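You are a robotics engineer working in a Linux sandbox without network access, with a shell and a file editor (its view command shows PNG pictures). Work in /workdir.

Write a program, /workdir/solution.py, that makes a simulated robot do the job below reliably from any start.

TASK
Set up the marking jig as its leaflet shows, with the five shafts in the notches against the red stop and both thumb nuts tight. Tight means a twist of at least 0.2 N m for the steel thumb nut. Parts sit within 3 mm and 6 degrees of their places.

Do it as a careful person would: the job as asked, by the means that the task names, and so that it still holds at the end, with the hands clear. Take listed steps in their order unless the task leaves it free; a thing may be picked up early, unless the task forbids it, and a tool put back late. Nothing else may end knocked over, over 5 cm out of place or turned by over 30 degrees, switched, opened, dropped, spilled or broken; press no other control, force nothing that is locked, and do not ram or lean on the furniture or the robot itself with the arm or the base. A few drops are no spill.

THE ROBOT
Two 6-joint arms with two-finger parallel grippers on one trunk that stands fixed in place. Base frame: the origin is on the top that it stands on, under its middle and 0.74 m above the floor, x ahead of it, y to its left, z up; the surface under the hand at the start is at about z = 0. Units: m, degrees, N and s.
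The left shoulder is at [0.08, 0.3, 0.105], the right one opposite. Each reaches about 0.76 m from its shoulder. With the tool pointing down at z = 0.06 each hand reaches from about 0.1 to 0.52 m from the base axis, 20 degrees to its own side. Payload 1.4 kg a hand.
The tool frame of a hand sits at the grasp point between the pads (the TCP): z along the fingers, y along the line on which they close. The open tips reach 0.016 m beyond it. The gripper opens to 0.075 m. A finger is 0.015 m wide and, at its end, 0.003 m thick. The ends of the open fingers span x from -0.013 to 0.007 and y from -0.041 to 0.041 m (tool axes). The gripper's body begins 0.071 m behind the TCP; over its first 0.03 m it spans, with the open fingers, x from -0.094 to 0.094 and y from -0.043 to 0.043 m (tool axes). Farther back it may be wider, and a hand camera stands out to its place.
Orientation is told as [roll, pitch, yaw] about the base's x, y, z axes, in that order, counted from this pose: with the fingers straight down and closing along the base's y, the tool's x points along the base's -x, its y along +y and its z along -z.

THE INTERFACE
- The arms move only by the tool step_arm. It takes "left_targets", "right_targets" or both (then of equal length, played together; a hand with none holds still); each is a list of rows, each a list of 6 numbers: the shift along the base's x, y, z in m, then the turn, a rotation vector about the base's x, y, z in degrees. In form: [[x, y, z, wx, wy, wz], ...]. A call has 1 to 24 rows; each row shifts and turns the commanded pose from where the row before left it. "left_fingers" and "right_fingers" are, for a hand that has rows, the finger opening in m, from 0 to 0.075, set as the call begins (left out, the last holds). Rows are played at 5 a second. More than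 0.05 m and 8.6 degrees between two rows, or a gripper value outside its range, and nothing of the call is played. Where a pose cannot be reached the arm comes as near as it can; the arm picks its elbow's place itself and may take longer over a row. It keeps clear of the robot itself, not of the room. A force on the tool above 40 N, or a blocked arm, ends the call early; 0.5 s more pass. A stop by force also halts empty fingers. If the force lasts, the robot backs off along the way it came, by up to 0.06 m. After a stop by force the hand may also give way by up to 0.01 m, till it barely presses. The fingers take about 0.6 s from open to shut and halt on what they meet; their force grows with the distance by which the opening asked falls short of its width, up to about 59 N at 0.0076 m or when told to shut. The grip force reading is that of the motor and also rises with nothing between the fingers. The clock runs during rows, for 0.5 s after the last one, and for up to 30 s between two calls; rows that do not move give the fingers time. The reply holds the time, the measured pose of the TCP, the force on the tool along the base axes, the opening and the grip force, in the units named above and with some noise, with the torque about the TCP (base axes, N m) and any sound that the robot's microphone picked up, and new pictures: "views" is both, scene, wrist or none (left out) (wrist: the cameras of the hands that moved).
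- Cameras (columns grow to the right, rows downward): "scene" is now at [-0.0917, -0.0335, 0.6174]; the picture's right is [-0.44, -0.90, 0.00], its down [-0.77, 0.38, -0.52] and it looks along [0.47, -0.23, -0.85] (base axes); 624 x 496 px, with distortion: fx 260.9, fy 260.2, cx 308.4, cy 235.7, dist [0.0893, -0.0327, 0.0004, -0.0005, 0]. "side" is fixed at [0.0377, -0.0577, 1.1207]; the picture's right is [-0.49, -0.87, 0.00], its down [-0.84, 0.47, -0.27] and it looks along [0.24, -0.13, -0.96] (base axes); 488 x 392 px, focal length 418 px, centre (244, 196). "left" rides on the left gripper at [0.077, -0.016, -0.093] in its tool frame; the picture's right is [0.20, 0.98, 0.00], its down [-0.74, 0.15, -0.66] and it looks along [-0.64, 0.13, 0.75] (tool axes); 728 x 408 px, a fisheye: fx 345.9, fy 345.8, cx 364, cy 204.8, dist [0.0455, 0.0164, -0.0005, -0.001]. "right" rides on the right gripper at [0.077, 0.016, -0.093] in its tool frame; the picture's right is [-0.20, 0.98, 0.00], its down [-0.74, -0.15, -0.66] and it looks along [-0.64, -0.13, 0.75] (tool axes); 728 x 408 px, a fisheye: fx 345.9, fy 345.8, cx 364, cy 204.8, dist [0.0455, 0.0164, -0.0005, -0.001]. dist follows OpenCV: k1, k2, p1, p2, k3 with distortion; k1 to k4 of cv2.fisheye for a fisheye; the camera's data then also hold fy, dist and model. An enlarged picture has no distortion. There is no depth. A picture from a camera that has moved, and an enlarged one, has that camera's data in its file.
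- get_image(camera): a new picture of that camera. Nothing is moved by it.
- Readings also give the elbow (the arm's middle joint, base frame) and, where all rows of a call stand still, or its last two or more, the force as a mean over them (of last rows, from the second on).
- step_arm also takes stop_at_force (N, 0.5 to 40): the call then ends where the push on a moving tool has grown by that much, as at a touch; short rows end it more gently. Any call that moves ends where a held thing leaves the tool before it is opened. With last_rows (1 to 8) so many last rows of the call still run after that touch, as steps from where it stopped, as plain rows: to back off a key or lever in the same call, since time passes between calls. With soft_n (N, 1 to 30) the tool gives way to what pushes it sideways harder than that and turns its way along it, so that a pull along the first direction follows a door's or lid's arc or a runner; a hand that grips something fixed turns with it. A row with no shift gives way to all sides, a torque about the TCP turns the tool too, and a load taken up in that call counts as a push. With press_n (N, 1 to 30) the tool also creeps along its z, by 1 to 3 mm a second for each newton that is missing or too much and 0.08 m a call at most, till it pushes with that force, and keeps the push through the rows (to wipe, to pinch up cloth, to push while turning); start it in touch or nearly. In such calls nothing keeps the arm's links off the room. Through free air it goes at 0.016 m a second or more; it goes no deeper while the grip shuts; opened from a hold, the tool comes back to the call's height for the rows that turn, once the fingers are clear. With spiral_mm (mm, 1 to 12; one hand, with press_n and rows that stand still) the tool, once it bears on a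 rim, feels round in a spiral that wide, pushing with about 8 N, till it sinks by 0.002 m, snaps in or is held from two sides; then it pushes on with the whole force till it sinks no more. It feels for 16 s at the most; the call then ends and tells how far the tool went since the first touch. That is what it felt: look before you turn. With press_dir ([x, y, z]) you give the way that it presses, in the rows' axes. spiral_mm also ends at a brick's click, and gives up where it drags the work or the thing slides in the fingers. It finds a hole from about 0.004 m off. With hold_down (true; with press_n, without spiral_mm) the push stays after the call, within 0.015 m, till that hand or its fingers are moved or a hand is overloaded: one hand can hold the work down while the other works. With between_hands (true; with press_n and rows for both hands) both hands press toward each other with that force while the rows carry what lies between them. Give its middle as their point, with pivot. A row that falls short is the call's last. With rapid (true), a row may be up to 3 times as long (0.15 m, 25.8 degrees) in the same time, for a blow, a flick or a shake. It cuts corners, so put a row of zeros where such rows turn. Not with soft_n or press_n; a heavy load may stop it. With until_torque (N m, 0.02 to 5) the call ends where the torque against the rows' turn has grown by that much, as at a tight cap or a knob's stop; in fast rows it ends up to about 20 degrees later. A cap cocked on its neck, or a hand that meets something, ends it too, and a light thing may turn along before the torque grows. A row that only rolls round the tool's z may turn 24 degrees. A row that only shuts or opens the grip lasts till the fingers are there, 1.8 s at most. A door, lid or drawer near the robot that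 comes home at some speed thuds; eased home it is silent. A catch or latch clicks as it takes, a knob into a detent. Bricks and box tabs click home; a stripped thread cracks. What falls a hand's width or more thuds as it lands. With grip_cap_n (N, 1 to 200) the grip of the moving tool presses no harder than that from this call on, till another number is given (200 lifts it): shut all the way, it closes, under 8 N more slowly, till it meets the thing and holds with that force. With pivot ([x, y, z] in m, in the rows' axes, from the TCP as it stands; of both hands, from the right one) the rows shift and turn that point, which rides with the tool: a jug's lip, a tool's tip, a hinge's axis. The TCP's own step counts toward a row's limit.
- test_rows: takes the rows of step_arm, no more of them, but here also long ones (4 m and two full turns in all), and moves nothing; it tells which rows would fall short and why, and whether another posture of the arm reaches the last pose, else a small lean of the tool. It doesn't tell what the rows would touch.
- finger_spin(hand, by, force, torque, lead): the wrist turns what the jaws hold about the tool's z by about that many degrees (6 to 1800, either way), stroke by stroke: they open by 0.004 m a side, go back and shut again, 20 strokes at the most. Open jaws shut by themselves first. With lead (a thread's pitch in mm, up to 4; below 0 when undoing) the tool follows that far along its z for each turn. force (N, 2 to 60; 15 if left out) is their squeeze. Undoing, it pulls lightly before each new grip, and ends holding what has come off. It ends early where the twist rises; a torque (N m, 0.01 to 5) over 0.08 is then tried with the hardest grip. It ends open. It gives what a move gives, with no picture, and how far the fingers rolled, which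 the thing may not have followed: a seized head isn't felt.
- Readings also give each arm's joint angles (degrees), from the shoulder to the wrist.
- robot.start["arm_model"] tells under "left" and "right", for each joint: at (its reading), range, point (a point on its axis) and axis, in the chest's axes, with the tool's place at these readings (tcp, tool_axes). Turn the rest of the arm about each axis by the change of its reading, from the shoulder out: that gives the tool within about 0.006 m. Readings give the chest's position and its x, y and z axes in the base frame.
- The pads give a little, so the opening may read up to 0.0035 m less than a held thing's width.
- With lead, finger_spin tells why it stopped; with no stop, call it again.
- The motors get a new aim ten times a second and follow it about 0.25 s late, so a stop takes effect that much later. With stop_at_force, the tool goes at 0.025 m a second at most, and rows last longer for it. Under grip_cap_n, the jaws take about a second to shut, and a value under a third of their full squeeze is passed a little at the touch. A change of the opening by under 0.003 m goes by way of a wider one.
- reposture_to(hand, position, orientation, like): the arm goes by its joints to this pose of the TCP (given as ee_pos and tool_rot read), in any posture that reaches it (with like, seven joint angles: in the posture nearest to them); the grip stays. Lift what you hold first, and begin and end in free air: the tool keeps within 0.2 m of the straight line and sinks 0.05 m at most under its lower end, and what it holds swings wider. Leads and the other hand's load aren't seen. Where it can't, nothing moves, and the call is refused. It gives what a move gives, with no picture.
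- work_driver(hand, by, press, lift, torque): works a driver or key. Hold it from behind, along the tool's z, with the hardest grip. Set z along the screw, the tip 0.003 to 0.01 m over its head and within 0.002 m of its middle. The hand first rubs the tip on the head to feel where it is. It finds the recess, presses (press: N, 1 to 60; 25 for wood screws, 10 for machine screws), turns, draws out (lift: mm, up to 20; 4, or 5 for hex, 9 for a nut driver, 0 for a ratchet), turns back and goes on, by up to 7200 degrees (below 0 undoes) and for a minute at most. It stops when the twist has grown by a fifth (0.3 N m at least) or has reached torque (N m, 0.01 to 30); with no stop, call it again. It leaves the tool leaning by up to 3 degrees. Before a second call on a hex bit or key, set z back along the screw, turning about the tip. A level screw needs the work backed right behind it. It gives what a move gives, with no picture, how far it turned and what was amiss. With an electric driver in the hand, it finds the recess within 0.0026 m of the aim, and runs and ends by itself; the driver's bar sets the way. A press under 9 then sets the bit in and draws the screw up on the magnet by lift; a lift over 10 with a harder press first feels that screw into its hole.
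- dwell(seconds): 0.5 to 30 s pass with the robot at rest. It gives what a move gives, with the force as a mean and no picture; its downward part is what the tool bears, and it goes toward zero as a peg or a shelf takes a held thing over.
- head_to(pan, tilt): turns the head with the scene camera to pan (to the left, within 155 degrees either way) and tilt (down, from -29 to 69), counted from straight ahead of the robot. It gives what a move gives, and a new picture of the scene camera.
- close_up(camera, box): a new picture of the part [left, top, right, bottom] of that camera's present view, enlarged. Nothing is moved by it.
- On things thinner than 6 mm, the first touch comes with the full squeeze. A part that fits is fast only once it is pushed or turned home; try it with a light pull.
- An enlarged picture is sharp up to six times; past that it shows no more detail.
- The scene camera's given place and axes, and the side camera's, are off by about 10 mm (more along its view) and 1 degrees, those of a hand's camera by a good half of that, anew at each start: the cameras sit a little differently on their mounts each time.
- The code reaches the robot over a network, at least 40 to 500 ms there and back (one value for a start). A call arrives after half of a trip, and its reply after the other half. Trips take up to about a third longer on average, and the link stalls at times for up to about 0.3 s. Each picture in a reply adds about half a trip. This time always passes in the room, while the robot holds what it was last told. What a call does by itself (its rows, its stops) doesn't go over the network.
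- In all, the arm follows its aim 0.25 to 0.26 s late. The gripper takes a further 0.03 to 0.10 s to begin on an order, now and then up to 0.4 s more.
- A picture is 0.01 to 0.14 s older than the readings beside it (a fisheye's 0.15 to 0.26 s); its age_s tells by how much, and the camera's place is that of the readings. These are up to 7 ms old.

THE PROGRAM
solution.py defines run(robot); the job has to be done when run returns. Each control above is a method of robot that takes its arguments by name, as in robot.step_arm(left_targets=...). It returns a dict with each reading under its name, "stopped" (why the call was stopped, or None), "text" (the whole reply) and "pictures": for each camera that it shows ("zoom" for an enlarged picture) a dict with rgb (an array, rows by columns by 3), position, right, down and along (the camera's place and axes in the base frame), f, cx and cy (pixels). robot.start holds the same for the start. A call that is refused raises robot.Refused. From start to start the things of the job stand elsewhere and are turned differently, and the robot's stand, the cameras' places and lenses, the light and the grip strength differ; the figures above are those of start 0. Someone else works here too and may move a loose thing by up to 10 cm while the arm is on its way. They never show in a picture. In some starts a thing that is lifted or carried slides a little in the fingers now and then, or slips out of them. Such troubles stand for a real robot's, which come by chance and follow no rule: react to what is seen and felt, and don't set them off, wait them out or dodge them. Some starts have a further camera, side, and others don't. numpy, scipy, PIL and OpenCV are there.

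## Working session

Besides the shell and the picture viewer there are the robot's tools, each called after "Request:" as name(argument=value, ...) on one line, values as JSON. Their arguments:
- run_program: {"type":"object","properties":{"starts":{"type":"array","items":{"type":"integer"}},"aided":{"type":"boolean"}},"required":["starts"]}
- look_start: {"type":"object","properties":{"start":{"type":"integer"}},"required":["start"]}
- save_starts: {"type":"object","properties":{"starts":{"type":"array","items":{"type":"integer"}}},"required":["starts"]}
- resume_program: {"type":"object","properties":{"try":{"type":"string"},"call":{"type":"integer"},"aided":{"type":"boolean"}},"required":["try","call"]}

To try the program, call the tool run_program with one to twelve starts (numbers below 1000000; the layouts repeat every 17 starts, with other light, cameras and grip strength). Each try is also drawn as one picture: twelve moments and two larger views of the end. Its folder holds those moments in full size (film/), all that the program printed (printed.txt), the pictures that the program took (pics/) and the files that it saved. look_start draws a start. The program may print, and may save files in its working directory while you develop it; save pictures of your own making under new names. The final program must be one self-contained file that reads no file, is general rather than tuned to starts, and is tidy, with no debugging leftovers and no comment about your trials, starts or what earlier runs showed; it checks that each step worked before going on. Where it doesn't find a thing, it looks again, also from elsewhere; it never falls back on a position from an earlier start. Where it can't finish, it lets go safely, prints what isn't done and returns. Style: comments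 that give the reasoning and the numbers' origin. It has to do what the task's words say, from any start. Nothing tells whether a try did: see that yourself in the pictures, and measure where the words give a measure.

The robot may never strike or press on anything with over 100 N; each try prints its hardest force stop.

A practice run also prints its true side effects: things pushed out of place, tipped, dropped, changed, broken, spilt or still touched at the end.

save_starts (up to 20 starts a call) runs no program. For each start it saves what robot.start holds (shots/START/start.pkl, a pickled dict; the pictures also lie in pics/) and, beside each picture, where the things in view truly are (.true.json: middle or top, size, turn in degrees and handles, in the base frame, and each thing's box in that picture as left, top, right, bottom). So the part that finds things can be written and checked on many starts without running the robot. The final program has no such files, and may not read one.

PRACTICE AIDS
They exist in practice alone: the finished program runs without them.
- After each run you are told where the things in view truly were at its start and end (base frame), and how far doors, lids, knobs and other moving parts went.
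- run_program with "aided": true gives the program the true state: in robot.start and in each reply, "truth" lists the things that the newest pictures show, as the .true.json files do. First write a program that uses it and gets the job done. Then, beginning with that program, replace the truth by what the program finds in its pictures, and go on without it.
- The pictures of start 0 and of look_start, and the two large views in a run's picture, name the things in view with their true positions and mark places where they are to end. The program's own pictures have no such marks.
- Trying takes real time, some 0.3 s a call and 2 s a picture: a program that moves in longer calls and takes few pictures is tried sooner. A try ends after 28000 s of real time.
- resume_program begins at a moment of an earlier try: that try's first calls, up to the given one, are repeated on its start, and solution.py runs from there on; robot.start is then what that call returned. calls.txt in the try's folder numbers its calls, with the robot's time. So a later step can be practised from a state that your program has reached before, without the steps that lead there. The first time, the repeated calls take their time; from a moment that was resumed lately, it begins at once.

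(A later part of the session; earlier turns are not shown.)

```bash
cd /workdir; cat src/h_bench.py
```

```text
# ---------------------------------------------------------------------------
# The bench: what lies on it, and where there is room.
# ---------------------------------------------------------------------------

class Terrain:
    """The heights over the bench in mm, one cell to the mm; 255 stands for a wall."""
    CORNER, SIZE = np.array([-0.25, -0.95]), np.array([1050, 1750])

    def __init__(self, solids, ground=None):
        self.maps = {0: np.zeros(self.SIZE, np.uint8) if ground is None else ground.copy()}
        for solid in solids:
            for planes, corners in zip(solid.shape.planes, solid.shape.corners):
                self.paint(planes @ inverse(solid.T), *self.cells(apply(solid.T, corners)))

    def cells(self, points):
        return [((points[..., k] - self.CORNER[k]) / MM + 0.5).clip(0, self.SIZE[k] - 1).astype(np.int32)
                for k in (0, 1)]

    def paint(self, planes, i, j):
        window = np.s_[i.min():i.max() + 1, j.min():j.max() + 1]
        x, y = (index * MM + corner for index, corner in zip(np.ogrid[window], self.CORNER))
        top, bottom = np.inf, -np.inf
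        for a, b, c, d in np.unique(planes, axis=0):
            z = -(a * x + b * y + d) / (c if abs(c) > 1e-9 else 1e-9)
            top, bottom = (np.minimum(top, z), bottom) if c > -1e-9 else (top, np.maximum(bottom, z))
        height = np.where(top > bottom, np.rint(top / MM), 0).clip(0, 255).astype(np.uint8)
        self.maps[0][window] = np.maximum(self.maps[0][window], height)

    def room(self, points, margin=0):
        """How high points are over all that lies within margin (mm) of them; a margin below 0 forgives."""
        if margin not in self.maps:
            self.maps[margin] = (cv2.dilate if margin > 0 else cv2.erode)(self.maps[0], disc(abs(margin)))
        heights = self.maps[margin][tuple(self.cells(points))]
        return np.where(heights == 255, -1, points[..., 2] - heights * MM)

    def away(self, height=0):
        """For each cell, how many mm it is from anything over this height."""
        return cv2.distanceTransform((self.maps[0] <= height).astype(np.uint8), cv2.DIST_L2, 5)

    def bears(self, shape, T):
        """Whether a thing can rest at T: what it touches has to lie all around under its middle."""
        points = apply(T, shape.skin(4 * MM))
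        touching = (points[self.room(points, 2) < 2.5 * MM, :2] - T[:2, 3]) / MM
        if not len(touching):
            return False
        return cv2.pointPolygonTest(cv2.convexHull(touching.astype(np.float32)), (0, 0), True) > -4


class Kind(NamedTuple):
    count: int
    colour: str
    turn: int             # degrees about the vertical after which its outline is the same again
    attitudes: tuple      # the ways it may lie: turns about its x and y in degrees, and what they cost


UPRIGHT = ((0, 0, 0),)
KINDS = {    # in the order of the search: large things first, since small ones may lie on them
    "plate": Kind(1, "dark", 180, UPRIGHT),
    "board": Kind(1, "pale", 180, UPRIGHT),
    "rack": Kind(1, "pale", 180, UPRIGHT),
    "leaflet": Kind(2, "pale", 360, UPRIGHT),
    "bar": Kind(1, "brass", 180, UPRIGHT),
    "stop": Kind(1, "red", 180, ((0, 0, 0), (90, 0, 0.03))),
    "rail": Kind(2, "steel", 180, ((0, 0, 0), (90, 0, 0.03), (-90, 0, 0.03))),
    "shaft": Kind(5, "steel", 180, ((0, 90, 0), (0, 78, 0.04), (0, 102, 0.04))),
    "sleeve": Kind(2, "brass", 180, ((0, 0, 0), (0, 90, 0.02))),
    "nut": Kind(2, "steel", 360, ((0, 0, 0), (0, 180, 0), (0, 28, 0.05), (0, 56, 0.02), (0, 90, 0.02),
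                                 (0, 122, 0.05), (0, 150, 0.05))),
    "dowel": Kind(2, "steel", 180, ((0, 0, 0), (0, 90, 0.02))),
}
FIXTURES = ("plate", "board", "rack", "leaflet")
RODS = ("shaft", "sleeve", "nut", "dowel")
SOCKETS = {    # where things are kept: 10 mm deep in holes, over pegs, in the rack's notches
    **{("plate", kind): [seat.T for seat in SEATS if seat.kind == kind] for kind in KINDS},
    ("board", "dowel"): [pose(np.array([x, y, 21]) * MM) for x, y in BOARD_HOLES],
    ("board", "nut"): [pose(np.array([x, y, 23.5]) * MM) for x, y in BOARD_HOLES + [(0, -28), (0, 28)]],
    ("board", "sleeve"): [pose(np.array([x, y, 29.5]) * MM) for x, y in BOARD_HOLES + [(0, -28), (0, 28)]],
    ("rack", "shaft"): [pose(np.array([x, 0, 20]) * MM) @ turned(0, np.pi / 2) for x in NOTCHES],
}
MAST = Solid(SHAPES["mast"], pose())


@functools.cache
def attitudes(kind):
    """The costs and poses in which kind may lie on the bench. From one to the next, its ends move by 4 mm."""
    found, turn_range = [], KINDS[kind].turn * DEG
    for roll, pitch, cost in KINDS[kind].attitudes:
        attitude = turned(1, pitch * DEG) @ turned(0, roll * DEG)
        corners = apply(attitude, SHAPES[kind].hull)
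        attitude[2, 3] = 0 if kind in FIXTURES else -corners[:, 2].min()
        count = int(turn_range * np.linalg.norm(corners[:, :2], axis=1).max() / (4 * MM))
        headings = np.linspace(0, turn_range, count, endpoint=False)
        if kind in RODS and pitch % 180 == 0:
            headings = [0]
        elif kind == "leaflet":    # it faces its reader
            headings = headings[np.cos(headings) > 0.97]
        found += [(cost, turned(2, heading) @ attitude) for heading in headings]
    return found


class Bench:
    def __init__(self, rig):
        self.rig, self.belief = rig, rig.belief
        self.things = []
        self.mistakes = []    # what a near look did not bear out
        self.failures = []    # each hand and pose of the tool at which something went wrong
        self.clutter = np.zeros(Terrain.SIZE, np.uint8)    # the heights of all that has no model
        self.stale = True     # whether things may no longer be as they are believed to be

    def all(self, *kinds):
        return [thing for thing in self.things if thing.kind in kinds]

    @property
    def plate(self):
        if not self.all("plate"):
            raise Trouble("the plate is not in sight")
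        return self.all("plate")[0]

    @property
    def robot(self):
        return [MAST] + [solid for hand in self.rig.hands for solid in hand.trunk + hand.solids]

    def but(self, *bodies):
        """All that can hide something, but for these."""
        robot = [solid for hand in self.rig.hands for solid in hand.solids + hand.trunk[1:]]
        return [thing for thing in self.things if thing not in bodies] + robot

    def terrain(self, *without):
        standing = [thing for thing in self.things if thing not in without and thing.parent not in self.rig.hands]
        turrets = [Solid(SHAPES["sweep"], hand.stand @ pose(hand.arm.base)) for hand in self.rig.hands]
        return Terrain(standing + turrets + [MAST], self.clutter)

    @property
    def loose(self):
        return [thing for thing in self.things if thing.kind not in FIXTURES and not thing.seat]

    def on_plate(self, part):
        points = apply(inverse(self.plate.T) @ part.T, part.shape.skin(4 * MM))
        return (np.abs(points[:, :2]) < np.array([118, 63]) * MM).all(1).any()

    def burdens(self, part):
        """The loose things that part would take along if it were lifted."""
        points = apply(part.T, part.shape.skin(3 * MM))
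        points = np.vstack([points + rise * MM * Z for rise in (5, 10, 16, 24)])
        return [other for other in self.loose if other is not part and other.at[2] > part.at[2] + MM
                and np.linalg.norm(other.at - part.at) < other.shape.reach + part.shape.reach
                and other.shape.distance(apply(inverse(other.T), points)).min() < -1.5 * MM]

    def add(self, body, doubt):
        self.things.append(body)
        self.belief.enrol(body, doubt)

    def remove(self, body):
        self.things.remove(body)
        self.belief.drop(body)

    def disbelieve(self, body):
        self.mistakes.append(Body(body.kind, body.T))
        self.remove(body)

    def sight(self, view, body, need=0.6, jump=None):
        """Looks for body near its place. If the picture bears it out, the belief learns from that.

        With jump, a covariance, it may also have slipped or been moved. In a wide search some
        pose always fits by chance, the more so for a small thing, so it has to fit much better.
        """
        doubt, others = self.belief.between(body, view.carrier), self.but(body)
        seen = view.locate(body.shape, body.T, doubt, others)
        if jump is not None and seen.support < 0.85:
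            far = view.locate(body.shape, body.T, doubt + jump, others)
            if far.support > max(seen.support + 0.1 + 2 / (far.count + 1), 0.55):
                self.belief.rehang(body, body.parent, jump)
                seen, doubt = far, doubt + jump
        if seen.support >= need:
            self.belief.learn(body, view.carrier, twist_to(body.T, seen.T), doubt, seen.doubt)
        return seen

    def identify(self, view, nut):
        """From afar a nut looks much the same whichever way up it is. So from near, every way is tried.

        Its faces are circles, which two tilts show alike, so the way believed so far has a lead.
        """
        held = nut.parent is view.carrier
        doubt = self.belief.between(nut, view.carrier) + spread(2 if held else (7, 7, 2), 9)
        ways = [pose(nut.at) @ turned(2, heading * DEG) @ turned(1, tilt * DEG)
                for _, tilt, _ in KINDS["nut"].attitudes for heading in range(0, 360, 30 if tilt % 180 else 360)]
        others, found = self.but(nut), []
        for T in [nut.T] + [T for T in ways if not held or abs(T[:3, 2] @ view.carrier.T[:3, 1]) < 0.3]:
            seen = view.locate(nut.shape, T, doubt, others, tries=2000, keep=2)
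            same = seen.T[:3, 2] @ nut.T[:3, 2] > np.cos(12 * DEG)
            found.append((seen.merit - 3 / (seen.count + 1) + (0.09 if held else 0.05) * same, seen.T, same))
        if DEBUG: DEBUG('identify', found)
        _, T, same = max(found, key=lambda way: way[0])
        if not same:
            nut.T = T
            self.belief.rehang(nut, nut.parent, spread(2, 6))

    def orient(self, view, target):
        """Fixes a hand's camera by what it sees of the bench. False if that is not as it should be.

        One thing alone may fit in a wrong pose, so all are first sought as one rigid scene.
        """
        hand = view.carrier
        near = [thing for thing in self.things if thing is not hand.held and thing.kind != "leaflet"
                and np.linalg.norm(thing.at - hand.T[:3, 3]) < 0.2 + thing.shape.reach]
        votes = {thing: view.samples(thing.shape, thing.T, self.but(thing))[3].sum() for thing in near}
        near = sorted((thing for thing in near if votes[thing] > 6), key=votes.get, reverse=True)
        if sum(votes[thing] for thing in near if thing is not target or thing.kind == "plate") < 25:
            return True
        scenery, largest = view.scenery(near, self.but()), near[0]
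        # If the scene is not found, the arm gets a share of its first doubt back; but loose things may have moved.
        for share in (0, 0.1, 1) if largest.kind in FIXTURES else (0, 0.1):
            self.belief.loosen(hand, share * np.diag(hand.SIGMAS ** 2))
            doubt = self.belief.between(largest, hand) + spread(1.2, 0.3)
            seen = view.locate(scenery, largest.T, doubt, [], keep=6)
            fit = view.score(*view.samples(scenery, seen.T, [])[1:3], 3) if seen.count else 0
            if DEBUG: DEBUG('orient', share, fit, seen, twist_to(largest.T, seen.T), near)
            if fit > 0.5 and seen.surprise < 3.8 + share:
                self.belief.learn(largest, hand, twist_to(largest.T, seen.T), doubt, seen.doubt)
                for thing in near[:3]:
                    if thing is not target and votes[thing] > 12:
                        self.stale |= self.sight(view, thing, 0.62).support < 0.25
                return True
        return False

    def sketches(self, view, kind, strange):
        """Slides drawings of kind over the pixels of its colour. Returns scores, costs and poses."""
        shape, spec = SHAPES[kind], KINDS[kind]
        coloured = cv2.dilate(view.colours[spec.colour].astype(np.uint8), disc(4))
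        coloured &= 1 - cv2.erode(view.shadow(self.all(kind) + self.robot), disc(8))
        if kind != "leaflet":    # a small thing can lean against the foot of a wall or a leaflet
            coloured &= 1 - cv2.erode(view.colours["vast"] | view.shadow(self.all("leaflet")), np.ones((81, 81)))
        # Other things lie on a fixture, and the sides of steel mirror the bench.
        filled = coloured | view.colours["other"] & (kind in FIXTURES) | ~view.covered & (kind == "leaflet")
        pixels = np.argwhere(coloured[::4, ::4])[:, ::-1] * 4
        patches = pixels // int(0.26 * view.f) @ [1, 1000]    # within 15 degrees a drawing hardly changes
        found = []
        for patch, (cost, attitude) in itertools.product(np.unique(patches), attitudes(kind)):
            spots = pixels[patches == patch]
            middle = spots.mean(0, keepdims=True)
            T = pose(view.ground(middle, attitude[2, 3])[0], attitude[:3, :3])
            core = view.project(apply(T, shape.core))[0] - middle
            spots = spots[view.read(filled, spots + core[:, None]).mean(0) > (0.8 if kind in FIXTURES else 0.5)]
            if len(spots):
                _, drawing, normals = view.ballot(shape, T, [], 60)
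                if not len(drawing):
                    continue
                scores = view.novelty(drawing + (spots - middle)[:, None], normals) - cost
                # Print is full of edges too, but has no bare bench around it.
                corners = cv2.convexHull((drawing - middle).astype(np.float32))[:, 0]
                scores -= 0.4 * view.read(strange, spots + (corners + 14 * unit(corners))[:, None]).mean(0)
                best = np.argsort(-scores)[:12]
                found += zip(scores[best], itertools.repeat(cost), view.ground(spots[best], T[2, 3]),
                             itertools.repeat(T[:3, :3]))
        return [(cost, pose(*where)) for _, cost, *where in sorted(found, key=lambda sketch: -sketch[0])[:3000]]

    def guesses(self, view, kind, terrain, strange):
        """Distinct poses in which a thing of this kind may lie, each with its cost and its covariance."""
        taken, guesses, apart = [], [], (25 if kind in FIXTURES else 9) * MM
        for cost, T in self.sketches(view, kind, strange):
            near = [other for other in taken if np.linalg.norm(other[:3, 3] - T[:3, 3]) < apart]
            if len(near) > 2 or any(np.trace(other[:3, :3].T @ T[:3, :3]) > 2.97 for other in near):
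                continue
            taken.append(T)
            rests = [T] if kind in FIXTURES else self.rests(view, kind, T, terrain)
            if kind not in FIXTURES + RODS and len(rests) and rests[0][2, 3] > T[2, 3] + 3 * MM:
                # A long part may have just one end on something.
                guesses.append((cost + 0.04, shifted(T, (rests[0] - T)[:3, 3] / 2), spread((50, 50, 6), 7)))
            for rested in rests:
                if cost > 0.03:    # it leans on something
                    doubt = spread((50, 50, 4), 8)
                else:
                    doubt = spread((50, 50, 1 if rested[2, 3] > T[2, 3] else 0.5),
                                   (3, 3, 5) if kind in RODS else (0.4, 0.4, 3))
                guesses.append((cost, rested, doubt))
                if kind == "plate":
                    guesses.append((cost, rested @ turned(2, np.pi), doubt))
            if len(taken) >= (6 if kind in FIXTURES else 12) * KINDS[kind].count:
                break
        for holder in self.things:
            for T in SOCKETS.get((holder.kind, kind), []):
                guesses.append((-0.12 if kind == "dowel" else -0.03, holder.T @ T, spread((1.5, 1, 0.5), 1)))
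        return guesses

    def rests(self, view, kind, T, terrain):
        """The poses on the line of sight to T at which a thing comes to lie on what is there already."""
        rise = (view.T[:3, 3] - T[:3, 3]) / (view.T[2, 3] - T[2, 3])
        poses = shifted(np.tile(T, (45, 1, 1)), np.arange(45)[:, None] * MM * rise)
        free = terrain.room(apply(poses, SHAPES[kind].skin(4 * MM)), -2).min(1) > -0.5 * MM
        return poses[free & np.r_[True, ~free[:-1]]]

    def fit(self, view, kind, T, doubt):
        """The Sighting of a thing that an overview's drawing has put at T."""
        body = Body(kind, T)
        self.add(body, doubt)
        doubt, others = self.belief.between(body, view.carrier), self.but(body)
        self.remove(body)
        starts = [T]
        if kind in FIXTURES:    # it lies within 4 mm of that line of sight, but the camera's height is unsure
            sight = np.r_[unit(T[:3, 3] - view.T[:3, 3]), 0, 0, 0]
            across = (np.diag([1, 1, 1, 0, 0, 0]) - np.outer(sight, sight)) / (4 * MM) ** 2
            starts = view.search(body.shape, T, np.linalg.inv(np.linalg.inv(doubt) + across), others)[0]
        return max((view.refine(body.shape, start, T, doubt, others, 5) for start in starts),
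                   key=lambda seen: seen.merit)

    def discover(self, view, kind):
        """Adds the things of this kind that are still unknown, as far as the overview shows them."""
        shape, terrain, known, fits = SHAPES[kind], Terrain(self.things), len(self.all(kind)), []
        strange = view.colours["other"] & ~self.explained(view, 3)
        for cost, T, doubt in self.guesses(view, kind, terrain, strange):
            seen = self.fit(view, kind, T, doubt)
            covers = view.shadow([Solid(shape, seen.T)])
            if seen.support < 0.3 or kind != "leaflet" and view.covered[covers > 0].mean() < 0.9:
                continue
            # A look-alike within some other thing borrows known edges, or has more of that thing around it.
            fresh = view.novelty(*view.ballot(shape, seen.T, self.but(), 60)[1:])
            x, y, w, h = cv2.boundingRect(covers)
            window = np.s_[max(y - 9, 0):y + h + 9, max(x - 9, 0):x + w + 9]
            around = cv2.dilate(covers[window], disc(8)) > cv2.dilate(covers[window], disc(4))
            cost += 0.5 * strange[window][around].mean()
            cost += 0.15 * (1 - seen.count / len(view.samples(shape, seen.T, [])[0]))    # for what is hidden
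            cost += 0.12 * sum(wrong.kind == kind and misfit(wrong, seen.T) < 7 * MM for wrong in self.mistakes)
            if kind not in FIXTURES and not terrain.bears(shape, seen.T):
                cost += 0.15
            fits.append(((seen.merit + fresh) / 2 - cost, seen, T, doubt, covers > 0))
        for score, seen, T, doubt, covers in sorted(fits, key=lambda fit: -fit[0]):
            twin = view.shadow(self.all(kind))[covers].mean() > 0.35
            if DEBUG and not twin: DEBUG('found', kind, score, seen)
            if score > 0.45 and not twin and len(self.all(kind)) < KINDS[kind].count:
                body = Body(kind, T)
                self.add(body, doubt)
                before = self.belief.between(body, view.carrier)
                seen = view.refine(shape, seen.T, T, before, self.but(body), 2)
                self.belief.learn(body, view.carrier, twist_to(T, seen.T), before, seen.doubt)
                view.erase(body, self.but(body))
        if known < len(self.all(kind)) < KINDS[kind].count:    # those just found may have crowded out the rest
            self.discover(view, kind)

    def explained(self, view, rim):
        """The pixels within rim of a known thing, or within 20 mm of the robot, which is known less well."""
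        robot = cv2.dilate(view.shadow(self.robot), np.ones((57, 57)))
        return (cv2.dilate(view.shadow(self.things), disc(rim)) | robot) > 0

    def survey(self, view, kinds=KINDS):
        """Checks what is known against an overview, and seeks in it what is missing."""
        for thing in [thing for kind in kinds for thing in self.all(kind)]:
            if not thing.parent:    # what sits in the jig is half hidden; that is checked from near
                seen = self.sight(view, thing, 0.5, spread((6, 6, 0.3), (0.2, 0.2, 3)))
                if seen.support < 0.45 and seen.count > 12:
                    self.remove(thing)
        if not self.all("plate"):    # if it has been moved, what sits on it has gone along
            riders = [thing for thing in self.things if thing.seat]
            self.things = [thing for thing in self.things if not thing.seat]
            self.discover(view, "plate")
            for rider in riders:
                if self.all("plate"):
                    rider.parent = self.plate
                    self.things.append(rider)
                else:
                    self.belief.drop(rider)
        missing = [kind for kind in kinds if len(self.all(kind)) < KINDS[kind].count]
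        for thing in self.things if missing else []:
            view.erase(thing, self.but(thing))
        for kind in missing:
            self.discover(view, kind)

    def chart(self, view):
        """Maps all that is not bench and has no model, as high as it could be and still look like this."""
        other = cv2.dilate(view.colours["other"].astype(np.uint8), disc(3)) | ~view.covered
        strange = (view.colours["other"] & ~self.explained(view, 6)).astype(np.uint8)
        strange = cv2.morphologyEx(strange, cv2.MORPH_OPEN, disc(3))
        cells = np.moveaxis(np.indices((*Terrain.SIZE // 5, 1)), 0, -1)[:, :, 0]
        points = (5 * cells + [2, 2, 0]) * MM + [*Terrain.CORNER, 0]
        heights, standing = np.zeros(cells.shape[:2], np.uint8), None
        for z in range(0, 260, 10):
            pixels = view.project(points + z * MM * Z)[0]
            if z <= 20:    # the sides of a low steel thing do not show, only its top
                heights[view.read(strange, pixels) > 0] = 35
            standing = view.read(strange, pixels) if z == 0 else standing & view.read(other, pixels)
            heights[standing > 0] = min(max(z + 10, 35), 255)
        self.clutter = cv2.dilate(np.kron(heights, np.ones((5, 5), np.uint8)), disc(4))

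    def embolden(self, parts):
        """The chart errs on the safe side. Where that leaves no way to these parts, it is cut down a step.

        Low clutter right at a part is most likely that part. False if nothing is left to cut.
        """
        away = Terrain(parts).away()
        own = (away < 25) & (self.clutter > 0) & (self.clutter <= 35)
        tall = (away < 130) & (self.clutter > 45) & (self.clutter < 255)
        self.clutter[own] = 0
        self.clutter[tall] = np.maximum(0.7 * self.clutter[tall], 45)
        return own.any() or tall.any()
DEBUG = None
```

```bash
cd /workdir; cat src/i_plan.py
```

```text
# ---------------------------------------------------------------------------
# Planning: which hand takes a part, how, and whether it has to be put down on
# the way, to turn it over or to pass it to the other hand.
# ---------------------------------------------------------------------------

class Grip(NamedTuple):
    width: float     # mm
    spots: list      # the point of the part (x, z) that is held, the point of the pad (x, z) on it, the cost

    @property
    def opening(self):
        return (self.width + 2 * GAP) * MM


DEEP, TIP = (-1, 8), (1, 12)
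GRIPS = {
    "dowel": Grip(8, [((0, 10), DEEP, 0), ((0, 12), TIP, 0.4), ((0, 10), (1, 13.5), 1),
                      ((0, 10), (-2, 14), 1.2)]),
    "sleeve": Grip(18, [((0, 7), DEEP, 0), ((0, 5), (-1, 9.5), 0.1), ((0, 7), TIP, 0.5)]),
    "nut": Grip(26, [((0, 4), (0, 9), 0), ((0, 3), (0, 11.5), 0.3), ((0, 2), (3, 11.5), 0.5),
                     ((0, 2), (-2, 12), 0.5)]),
    "shaft": Grip(12, [((0, along), pad, (along / 30) ** 2 + cost) for along in (0, 12, 24, 36)
                       for pad, cost in (((1, 11.5), 0), ((1, 13), 0.3), ((-2, 13.5), 0.7))]),
    # A long part that is held off its middle tries to turn in the pads.
    "stop": Grip(15, [((along, 3), DEEP, (along / 25) ** 2) for along in (0, -15, 15, -30, 30)]),
    "rail": Grip(16, [((along, height), DEEP, (along / 25) ** 2 + 0.1 * (height + 0.5))
                      for along in (0, -16, 16, -32, 32) for height in (-0.5, 2.5)]),
    "bar": Grip(20, [((along, height), (1, 11.5), (along / 25) ** 2 + 0.3 * height)
                     for along in (0, -15, 15, -30, 30) for height in (0, 2)]),
}
GAP = 5    # mm between a pad and the part, as the fingers come and go


@functools.cache
def holds(kind):
    """The tool's poses in a part's frame, their costs, and the turns that leave the part as it is."""
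    poses, costs = [], []
    for angle, ((x, z), (u, w), cost) in itertools.product(np.arange(-180, 180, 7.5), GRIPS[kind].spots):
        poses.append(pose((x * MM, 0, z * MM)) @ turned(1, angle * DEG) @ DOWN @ pose((-u * MM, 0, -w * MM)))
        costs.append(cost)
    turns = turned(2, np.arange(0, 360, 15 if kind in RODS else 180) * DEG)
    if kind not in ("nut", "rail", "bar"):
        turns = np.concatenate([turns, turns @ turned(0, np.pi)])
    return np.array(poses), np.array(costs), turns


@functools.cache
def hand_points(opening):
    return np.vstack([fingers_shape(opening).skin(5 * MM), SHAPES["palm"].skin(16 * MM),
                      SHAPES["camera"].skin(16 * MM), SHAPES["wrist"].skin(45 * MM)])


def levelled(kind, T):
    """A rod is the same after any turn about its axis: this turns its y level."""
    return T @ turned(2, np.arctan2(T[2, 1], T[2, 0])) if kind in RODS else T


class Leg(NamedTuple):
    cost: float
    hand: Hand
    part: Body
    grip: np.ndarray      # the tool's pose in the part's frame
    goal: np.ndarray      # the part's pose when it is let go
    topple: np.ndarray    # how it then moves by itself on the bench; None if the goal is its seat


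def sweeps(costs):
    """From the costs at each heading (the last axis but one), the worst on clockwise strokes of 0 to 12 headings."""
    return np.maximum.accumulate([np.roll(costs, steps, -2) for steps in range(13)])


class Planner:
    LEG = 2.0    # what one more leg costs, where a lean of 40 degrees costs 1

    def __init__(self, bench, part):
        self.bench, self.part, self.kind, self.hands = bench, part, part.kind, bench.rig.hands
        self.terrain = bench.terrain(part)

    def rate(self, hand, tools, rise):
        """The cost of each pose of the tool; it must be reached from rise above."""
        costs, width = np.full(len(tools), np.inf), GRIPS[self.kind].width
        # The fingers come straight down, so they must close nearly level.
        some = np.flatnonzero((tools[:, 2, 2] < -np.cos(54 * DEG)) & (np.abs(tools[:, 2, 1]) < np.sin(18 * DEG)))
        q = hand.posture(tools[some])
        leeway = np.minimum(hand.leeway(tools[some]), hand.leeway(shifted(tools[some], rise * Z))).min(1)
        costs[some] = ((np.arccos(-tools[some, 2, 2].clip(-1, 1)) / (40 * DEG)) ** 2 + 8 * tools[some, 2, 1] ** 2
                       + 0.6 * np.maximum(1 - leeway / (8 * DEG), 0) ** 2 + 0.05 * q[:, 5] ** 2)
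        costs[some[leeway < 0]] = np.inf
        # What went wrong once may have been chance. The oftener it did, the more another way is sought.
        costs += 0.25 * sum((np.linalg.norm(tools[:, :3, 3] - T[:3, 3], axis=1) < 25 * MM)
                            & ((tools[:, :3, :3] * T[:3, :3]).sum((1, 2)) > 1 + 2 * np.cos(25 * DEG))
                            for which, T in self.bench.failures if which is hand) ** 2
        corners = np.vstack([fingers_shape(width).hull, SHAPES["palm"].hull, SHAPES["camera"].hull])
        some = np.flatnonzero(costs < np.inf)
        costs[some[self.terrain.room(apply(tools[some], corners), 2).min(1) < -0.5 * MM]] = np.inf
        some = np.flatnonzero(costs < np.inf)
        points = apply(tools[some], hand_points(width + 2 * GAP))
        # As a last resort the tips may graze what lies under them, since the arm is soft.
        for margin, height, cost in ((12, 0.9, 0.2), (6, 0.9, 0.8), (2, 0.9, 3), (2, -0.5, np.inf)):
            tight = self.terrain.room(points, margin).min(1) < height * MM
            some, points = some[tight], points[tight]
            costs[some] += cost
        return costs

    def fits(self, hand, tool, rise):
        """Whether a pose of the tool that has changed a little since it was planned will still do."""
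        points = apply(tool, hand_points(GRIPS[self.kind].width + GAP))
        leeway = hand.leeway(np.array([tool, shifted(tool, rise * Z)])).min()
        return leeway > -3 * DEG and self.terrain.room(points, -1).min() > -MM

    def table(self, T, rise):
        """The tool's poses on a part at T, by heading and hold, and their costs for each hand."""
        poses, _, turns = holds(self.kind)
        tools = levelled(self.kind, T) @ turns[:, None] @ poses
        return tools, np.array([self.rate(hand, tools.reshape(-1, 4, 4), rise).reshape(tools.shape[:2])
                                for hand in self.hands])

    def options(self, T, rise, turning=False):
        """For each hand and hold, the least cost of holding the part at T, and the tool's pose for that."""
        tools, costs = self.table(T, rise)
        if turning:
            costs = sweeps(costs)[2]
        return costs.min(1), tools[costs.argmin(1), np.arange(tools.shape[1])]

    def stroke(self, T):
        """The hand, its grip and the angle for turning a nut at T."""
        tools, costs = self.table(T, 0)
        # The shorter a stroke, the more of them it takes.
        costs = sweeps(costs + holds(self.kind)[1])[1:] + 6 / np.arange(1, 13)[:, None, None, None]
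        best = np.unravel_index(costs.argmin(), costs.shape)
        if costs[best] == np.inf:
            raise Trouble("no hand can turn the nut")
        return self.hands[best[1]], inverse(T) @ tools[best[2:]], (best[0] + 1) * 15 * DEG

    def spots(self):
        """Free places on the bench: two for both hands and two for each."""
        terrain = self.bench.terrain()
        spots = np.array([(x, y, 0) for x in np.arange(0.1, 0.5, 0.01) for y in np.arange(-0.5, 0.5, 0.01)])
        radii = np.array([np.linalg.norm(spots - hand.arm.base, axis=1) for hand in self.hands])
        awkward = np.maximum(np.abs(radii - 0.33) - 0.1, 0)
        # The fingers want 7 cm of bare bench around them, a leaning wrist 20 cm to what is tall.
        bare, open_ = (terrain.away(height)[tuple(terrain.cells(spots))] * MM for height in (0, 150))
        room, chosen = np.minimum(bare, 0.07) + 0.3 * np.minimum(open_, 0.2), []
        for merit in (room - awkward.max(0), room - awkward[0], room - awkward[1]) * 2:
            for spot in chosen:
                merit = np.where(np.linalg.norm(spots - spot, axis=1) < 0.06, -1, merit)
            chosen.append(spots[merit.argmax()])
        return chosen

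    def stations(self):
        """Poses in which the part may be let go on the bench, each with that in which it ends."""
        shape, found = self.part.shape, []
        for spot, (tilt, ends) in itertools.product(self.spots(), RESTS.get(self.kind, [(0, 0)])):
            round_ = self.kind in RODS and tilt % 180 == 0
            for heading in [0] if round_ else range(0, 360 if self.kind == "nut" else 180, 30):
                pair = [turned(2, heading * DEG) @ turned(1, angle * DEG) for angle in (tilt, ends)]
                pair = [shifted(T, spot - apply(T, shape.hull)[:, 2].min() * Z) for T in pair]
                if self.terrain.room(apply(pair[0], shape.skin(6 * MM)), 12).min() > -MM:
                    found.append(pair)
        return found

    def picks(self):
        return self.options(self.part.T, 25 * MM)

    def arrival(self, seat):
        return self.options(self.bench.plate.T @ seat.T, (seat.travel + 8) * MM, seat.kind == "nut")

    def leg(self, drops, onward, topples):
        """The best first leg to one of drops, from where it costs onward to the end."""
        totals = self.picks[0] + holds(self.kind)[1] + np.array([costs for costs, _ in drops]) + onward[:, None, None]
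        drop, side, hold = np.unravel_index(totals.argmin(), totals.shape)
        grip = inverse(self.part.T) @ self.picks[1][side, hold]
        goal = drops[drop][1][side, hold] @ inverse(grip)
        return Leg(totals.min(), self.hands[side], self.part, grip, goal, topples[drop])

    def direct(self, seat):
        return self.leg([self.arrival(seat)], np.zeros(1), [None])

    def roundabout(self, seat=None):
        """The first leg of the cheapest way over up to three stations; with no seat, of the way to any."""
        if self.picks[0].min() == np.inf or not self.stations:
            return Leg(np.inf, None, self.part, None, None, None)
        drops = [self.options(T, 15 * MM) for T, _ in self.stations]
        onward = np.zeros(len(drops))
        if seat:
            again = np.array([drop[0] if np.allclose(T, ends) else self.options(ends, 25 * MM)[0]
                              for drop, (T, ends) in zip(drops, self.stations)]) + holds(self.kind)[1] + self.LEG
            between = np.array([(again + costs).min((1, 2)) for costs, _ in drops]).T
            onward = (again + self.arrival(seat)[0]).min((1, 2))
            for _ in range(2):
                onward = np.minimum(onward, (between + onward).min(1))
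        return self.leg(drops, onward, [ends @ inverse(T) for T, ends in self.stations])

    def aside(self, hand):
        """The leg that puts down what hand holds, however it has come to lie in the fingers."""
        grip, legs = inverse(self.part.local), []
        for T, ends in self.stations:
            goals = T @ holds(self.kind)[2]
            costs = self.rate(hand, goals @ grip, 15 * MM)
            legs.append(Leg(costs.min(), hand, self.part, grip, goals[costs.argmin()], ends @ inverse(T)))
        # Failing all else, it goes down as it hangs.
        spot = min(self.spots(), key=lambda spot: abs(np.linalg.norm(spot - hand.arm.base) - 0.33))
        tool = shifted(turned(2, np.arctan2(*(spot - hand.arm.base)[1::-1])) @ DOWN, spot)
        depth = max(-apply(tool @ self.part.local, self.part.shape.hull)[:, 2].min(), 18 * MM)
        legs.append(Leg(1e3, hand, self.part, grip, shifted(tool, depth * Z) @ self.part.local, np.eye(4)))
        return min(legs, key=lambda leg: leg.cost)


# The tilts at which a rod may be let go, and at which it then ends. A sleeve rights itself from 30 degrees. A nut's
# centre of mass lies 2.5 mm toward its head: it rights itself from 32, and from under 118 falls onto hub and rim.
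RESTS = {"dowel": [(0, 0), (90, 90)], "sleeve": [(0, 0), (18, 0), (90, 90)], "shaft": [(90, 90)],
         "nut": [(0, 0), (18, 0), (104, 58), (180, 180)]}
```

```bash
cd /workdir; cat src/j_move.py
```

```text
# ---------------------------------------------------------------------------
# Getting about. One arm works at a time; the other is folded up out of the
# head's view.
# ---------------------------------------------------------------------------

FOLDED = np.array([0, -54, 102, 22, 0, 0]) * DEG
DRAWN_IN = np.array([0, -20, 110, 60, 0, 0]) * DEG    # the hand near its shoulder, a quarter of a metre up


def swivelled(posture, q):
    return np.r_[q[0], posture[1:5], q[5]]


def raised(hand, T, rise):
    """The posture with the tool rise over T. Higher up, the wrist's range makes it lean outward."""
    wrist = (apply(T, WRIST) - hand.arm.base) * [1, 1, 0]
    out, nearest = unit(wrist), min(np.linalg.norm(wrist), 0.2)
    for lean in np.arange(0, 80, 2) * DEG:
        leaning = twisted(T, np.r_[rise * Z - 0.03 * lean * out, lean * np.cross(out, Z)])
        # The wrist must keep off the swivel's axis, or the arm would swing round.
        leaning = shifted(leaning, max(nearest - (apply(leaning, WRIST) - hand.arm.base) @ out, 0) * out)
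        if hand.leeway(leaning)[:4].min() > -2 * DEG:
            break
    return hand.aim(leaning).clip(LOWEST - 3 * DEG, HIGHEST + [0, 0, 0, 3 * DEG, 0, DEG])


def plumb(hand, T, low, high):
    """The postures on the way from low over T to high over it."""
    return [raised(hand, T, rise) for rise in np.linspace(low, high, int(abs(high - low) / 0.025) + 2)]


class Pilot:
    def __init__(self, bench):
        self.bench, self.rig = bench, bench.rig

    @staticmethod
    def outline(hand):
        """Points all over the hand and what it holds, in the tool's frame."""
        points = hand_points(10 * int(hand.width / MM / 10 + 1))
        return np.vstack([points, apply(hand.held.local, hand.held.shape.skin(6 * MM))]) if hand.held else points

    def safest(self, hand, ways):
        """The first of ways that is clear, else the clearest. Each is a way up, across and down.

        Till the hand has seen the bench it keeps farther off.
        """
        doubt = hand.motion(hand.T[:3, 3])[:3]
        margins = (3, 12 if np.trace(doubt @ self.rig.belief.P @ doubt.T) < (12 * MM) ** 2 else 25)
        terrain, rated = self.bench.terrain(), []
        for up, across, down in ways:
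            postures = np.vstack([np.linspace(a, b, int(np.abs(b - a).max() / (2 * DEG)) + 2)
                                  for a, b in itertools.pairwise(up[-1:] + across + down[:1])])
            links = hand.stand @ np.array(hand.arm.links(postures + hand.errors[:6]))
            points = np.hstack([apply(links[-1], self.outline(hand)), apply(links[2], SHAPES["elbow"].hull)])
            risks = [(terrain.room(points, margin).min(1) < margin * MM).sum() for margin in margins]
            rated.append((risks, up[1:] + across + down))
            if not any(risks):
                break
        return hand.rows(min(rated, key=lambda way: way[0])[1])

    def climb(self, hand, T, height):
        """How far the tool must rise from T for its lowest point to be at height."""
        return max(height - apply(T, self.outline(hand))[:, 2].min(), 0)

    def travel(self, hand, T, rise, opening=None):
        """Up, across at the lowest height that is clear, and down to rise over T."""
        def ways():
            for height in np.arange(0.04, 0.2, 0.02):
                up = plumb(hand, hand.T, 0, self.climb(hand, hand.T, height))
                down = plumb(hand, T, max(self.climb(hand, T, height), rise), rise)
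                yield up, [], down
            for posture in (DRAWN_IN, FOLDED):
                yield up, [swivelled(posture, q) for q in (up[-1], down[0])], down

        self.fold(*[other for other in self.rig.hands if other is not hand])
        if self.folded(hand):
            self.rig.play({hand: hand.rows([DRAWN_IN])}, opening)
        self.rig.play({hand: self.safest(hand, ways()) + [STILL]}, opening)
        hand.strain[:] = 0
        if np.linalg.norm(hand.T[:3, 3] - hand.tool(raised(hand, T, rise))[:3, 3]) > 35 * MM:
            raise Trouble(f"the {hand.name} hand did not get there")

    @staticmethod
    def folded(hand):
        return np.abs(hand.q - FOLDED).max() < 12 * DEG

    def fold(self, *hands):
        def ways(hand):
            for posture, height in itertools.product((DRAWN_IN, FOLDED), np.arange(0.06, 0.2, 0.02)):
                up = plumb(hand, hand.T, 0, self.climb(hand, hand.T, height))
                yield up, [swivelled(posture, up[-1])], [posture, FOLDED]

        rows = {hand: self.safest(hand, ways(hand)) for hand in hands if not self.folded(hand)}
        if rows:
            self.rig.play(rows)
        for hand in rows:
            hand.strain[:] = 0
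            if not self.folded(hand):    # it has stuck where it keeps clear of itself, so it goes by its joints
                hand.reposture(DRAWN_IN)
                self.rig.play({hand: hand.rows([FOLDED])})
```

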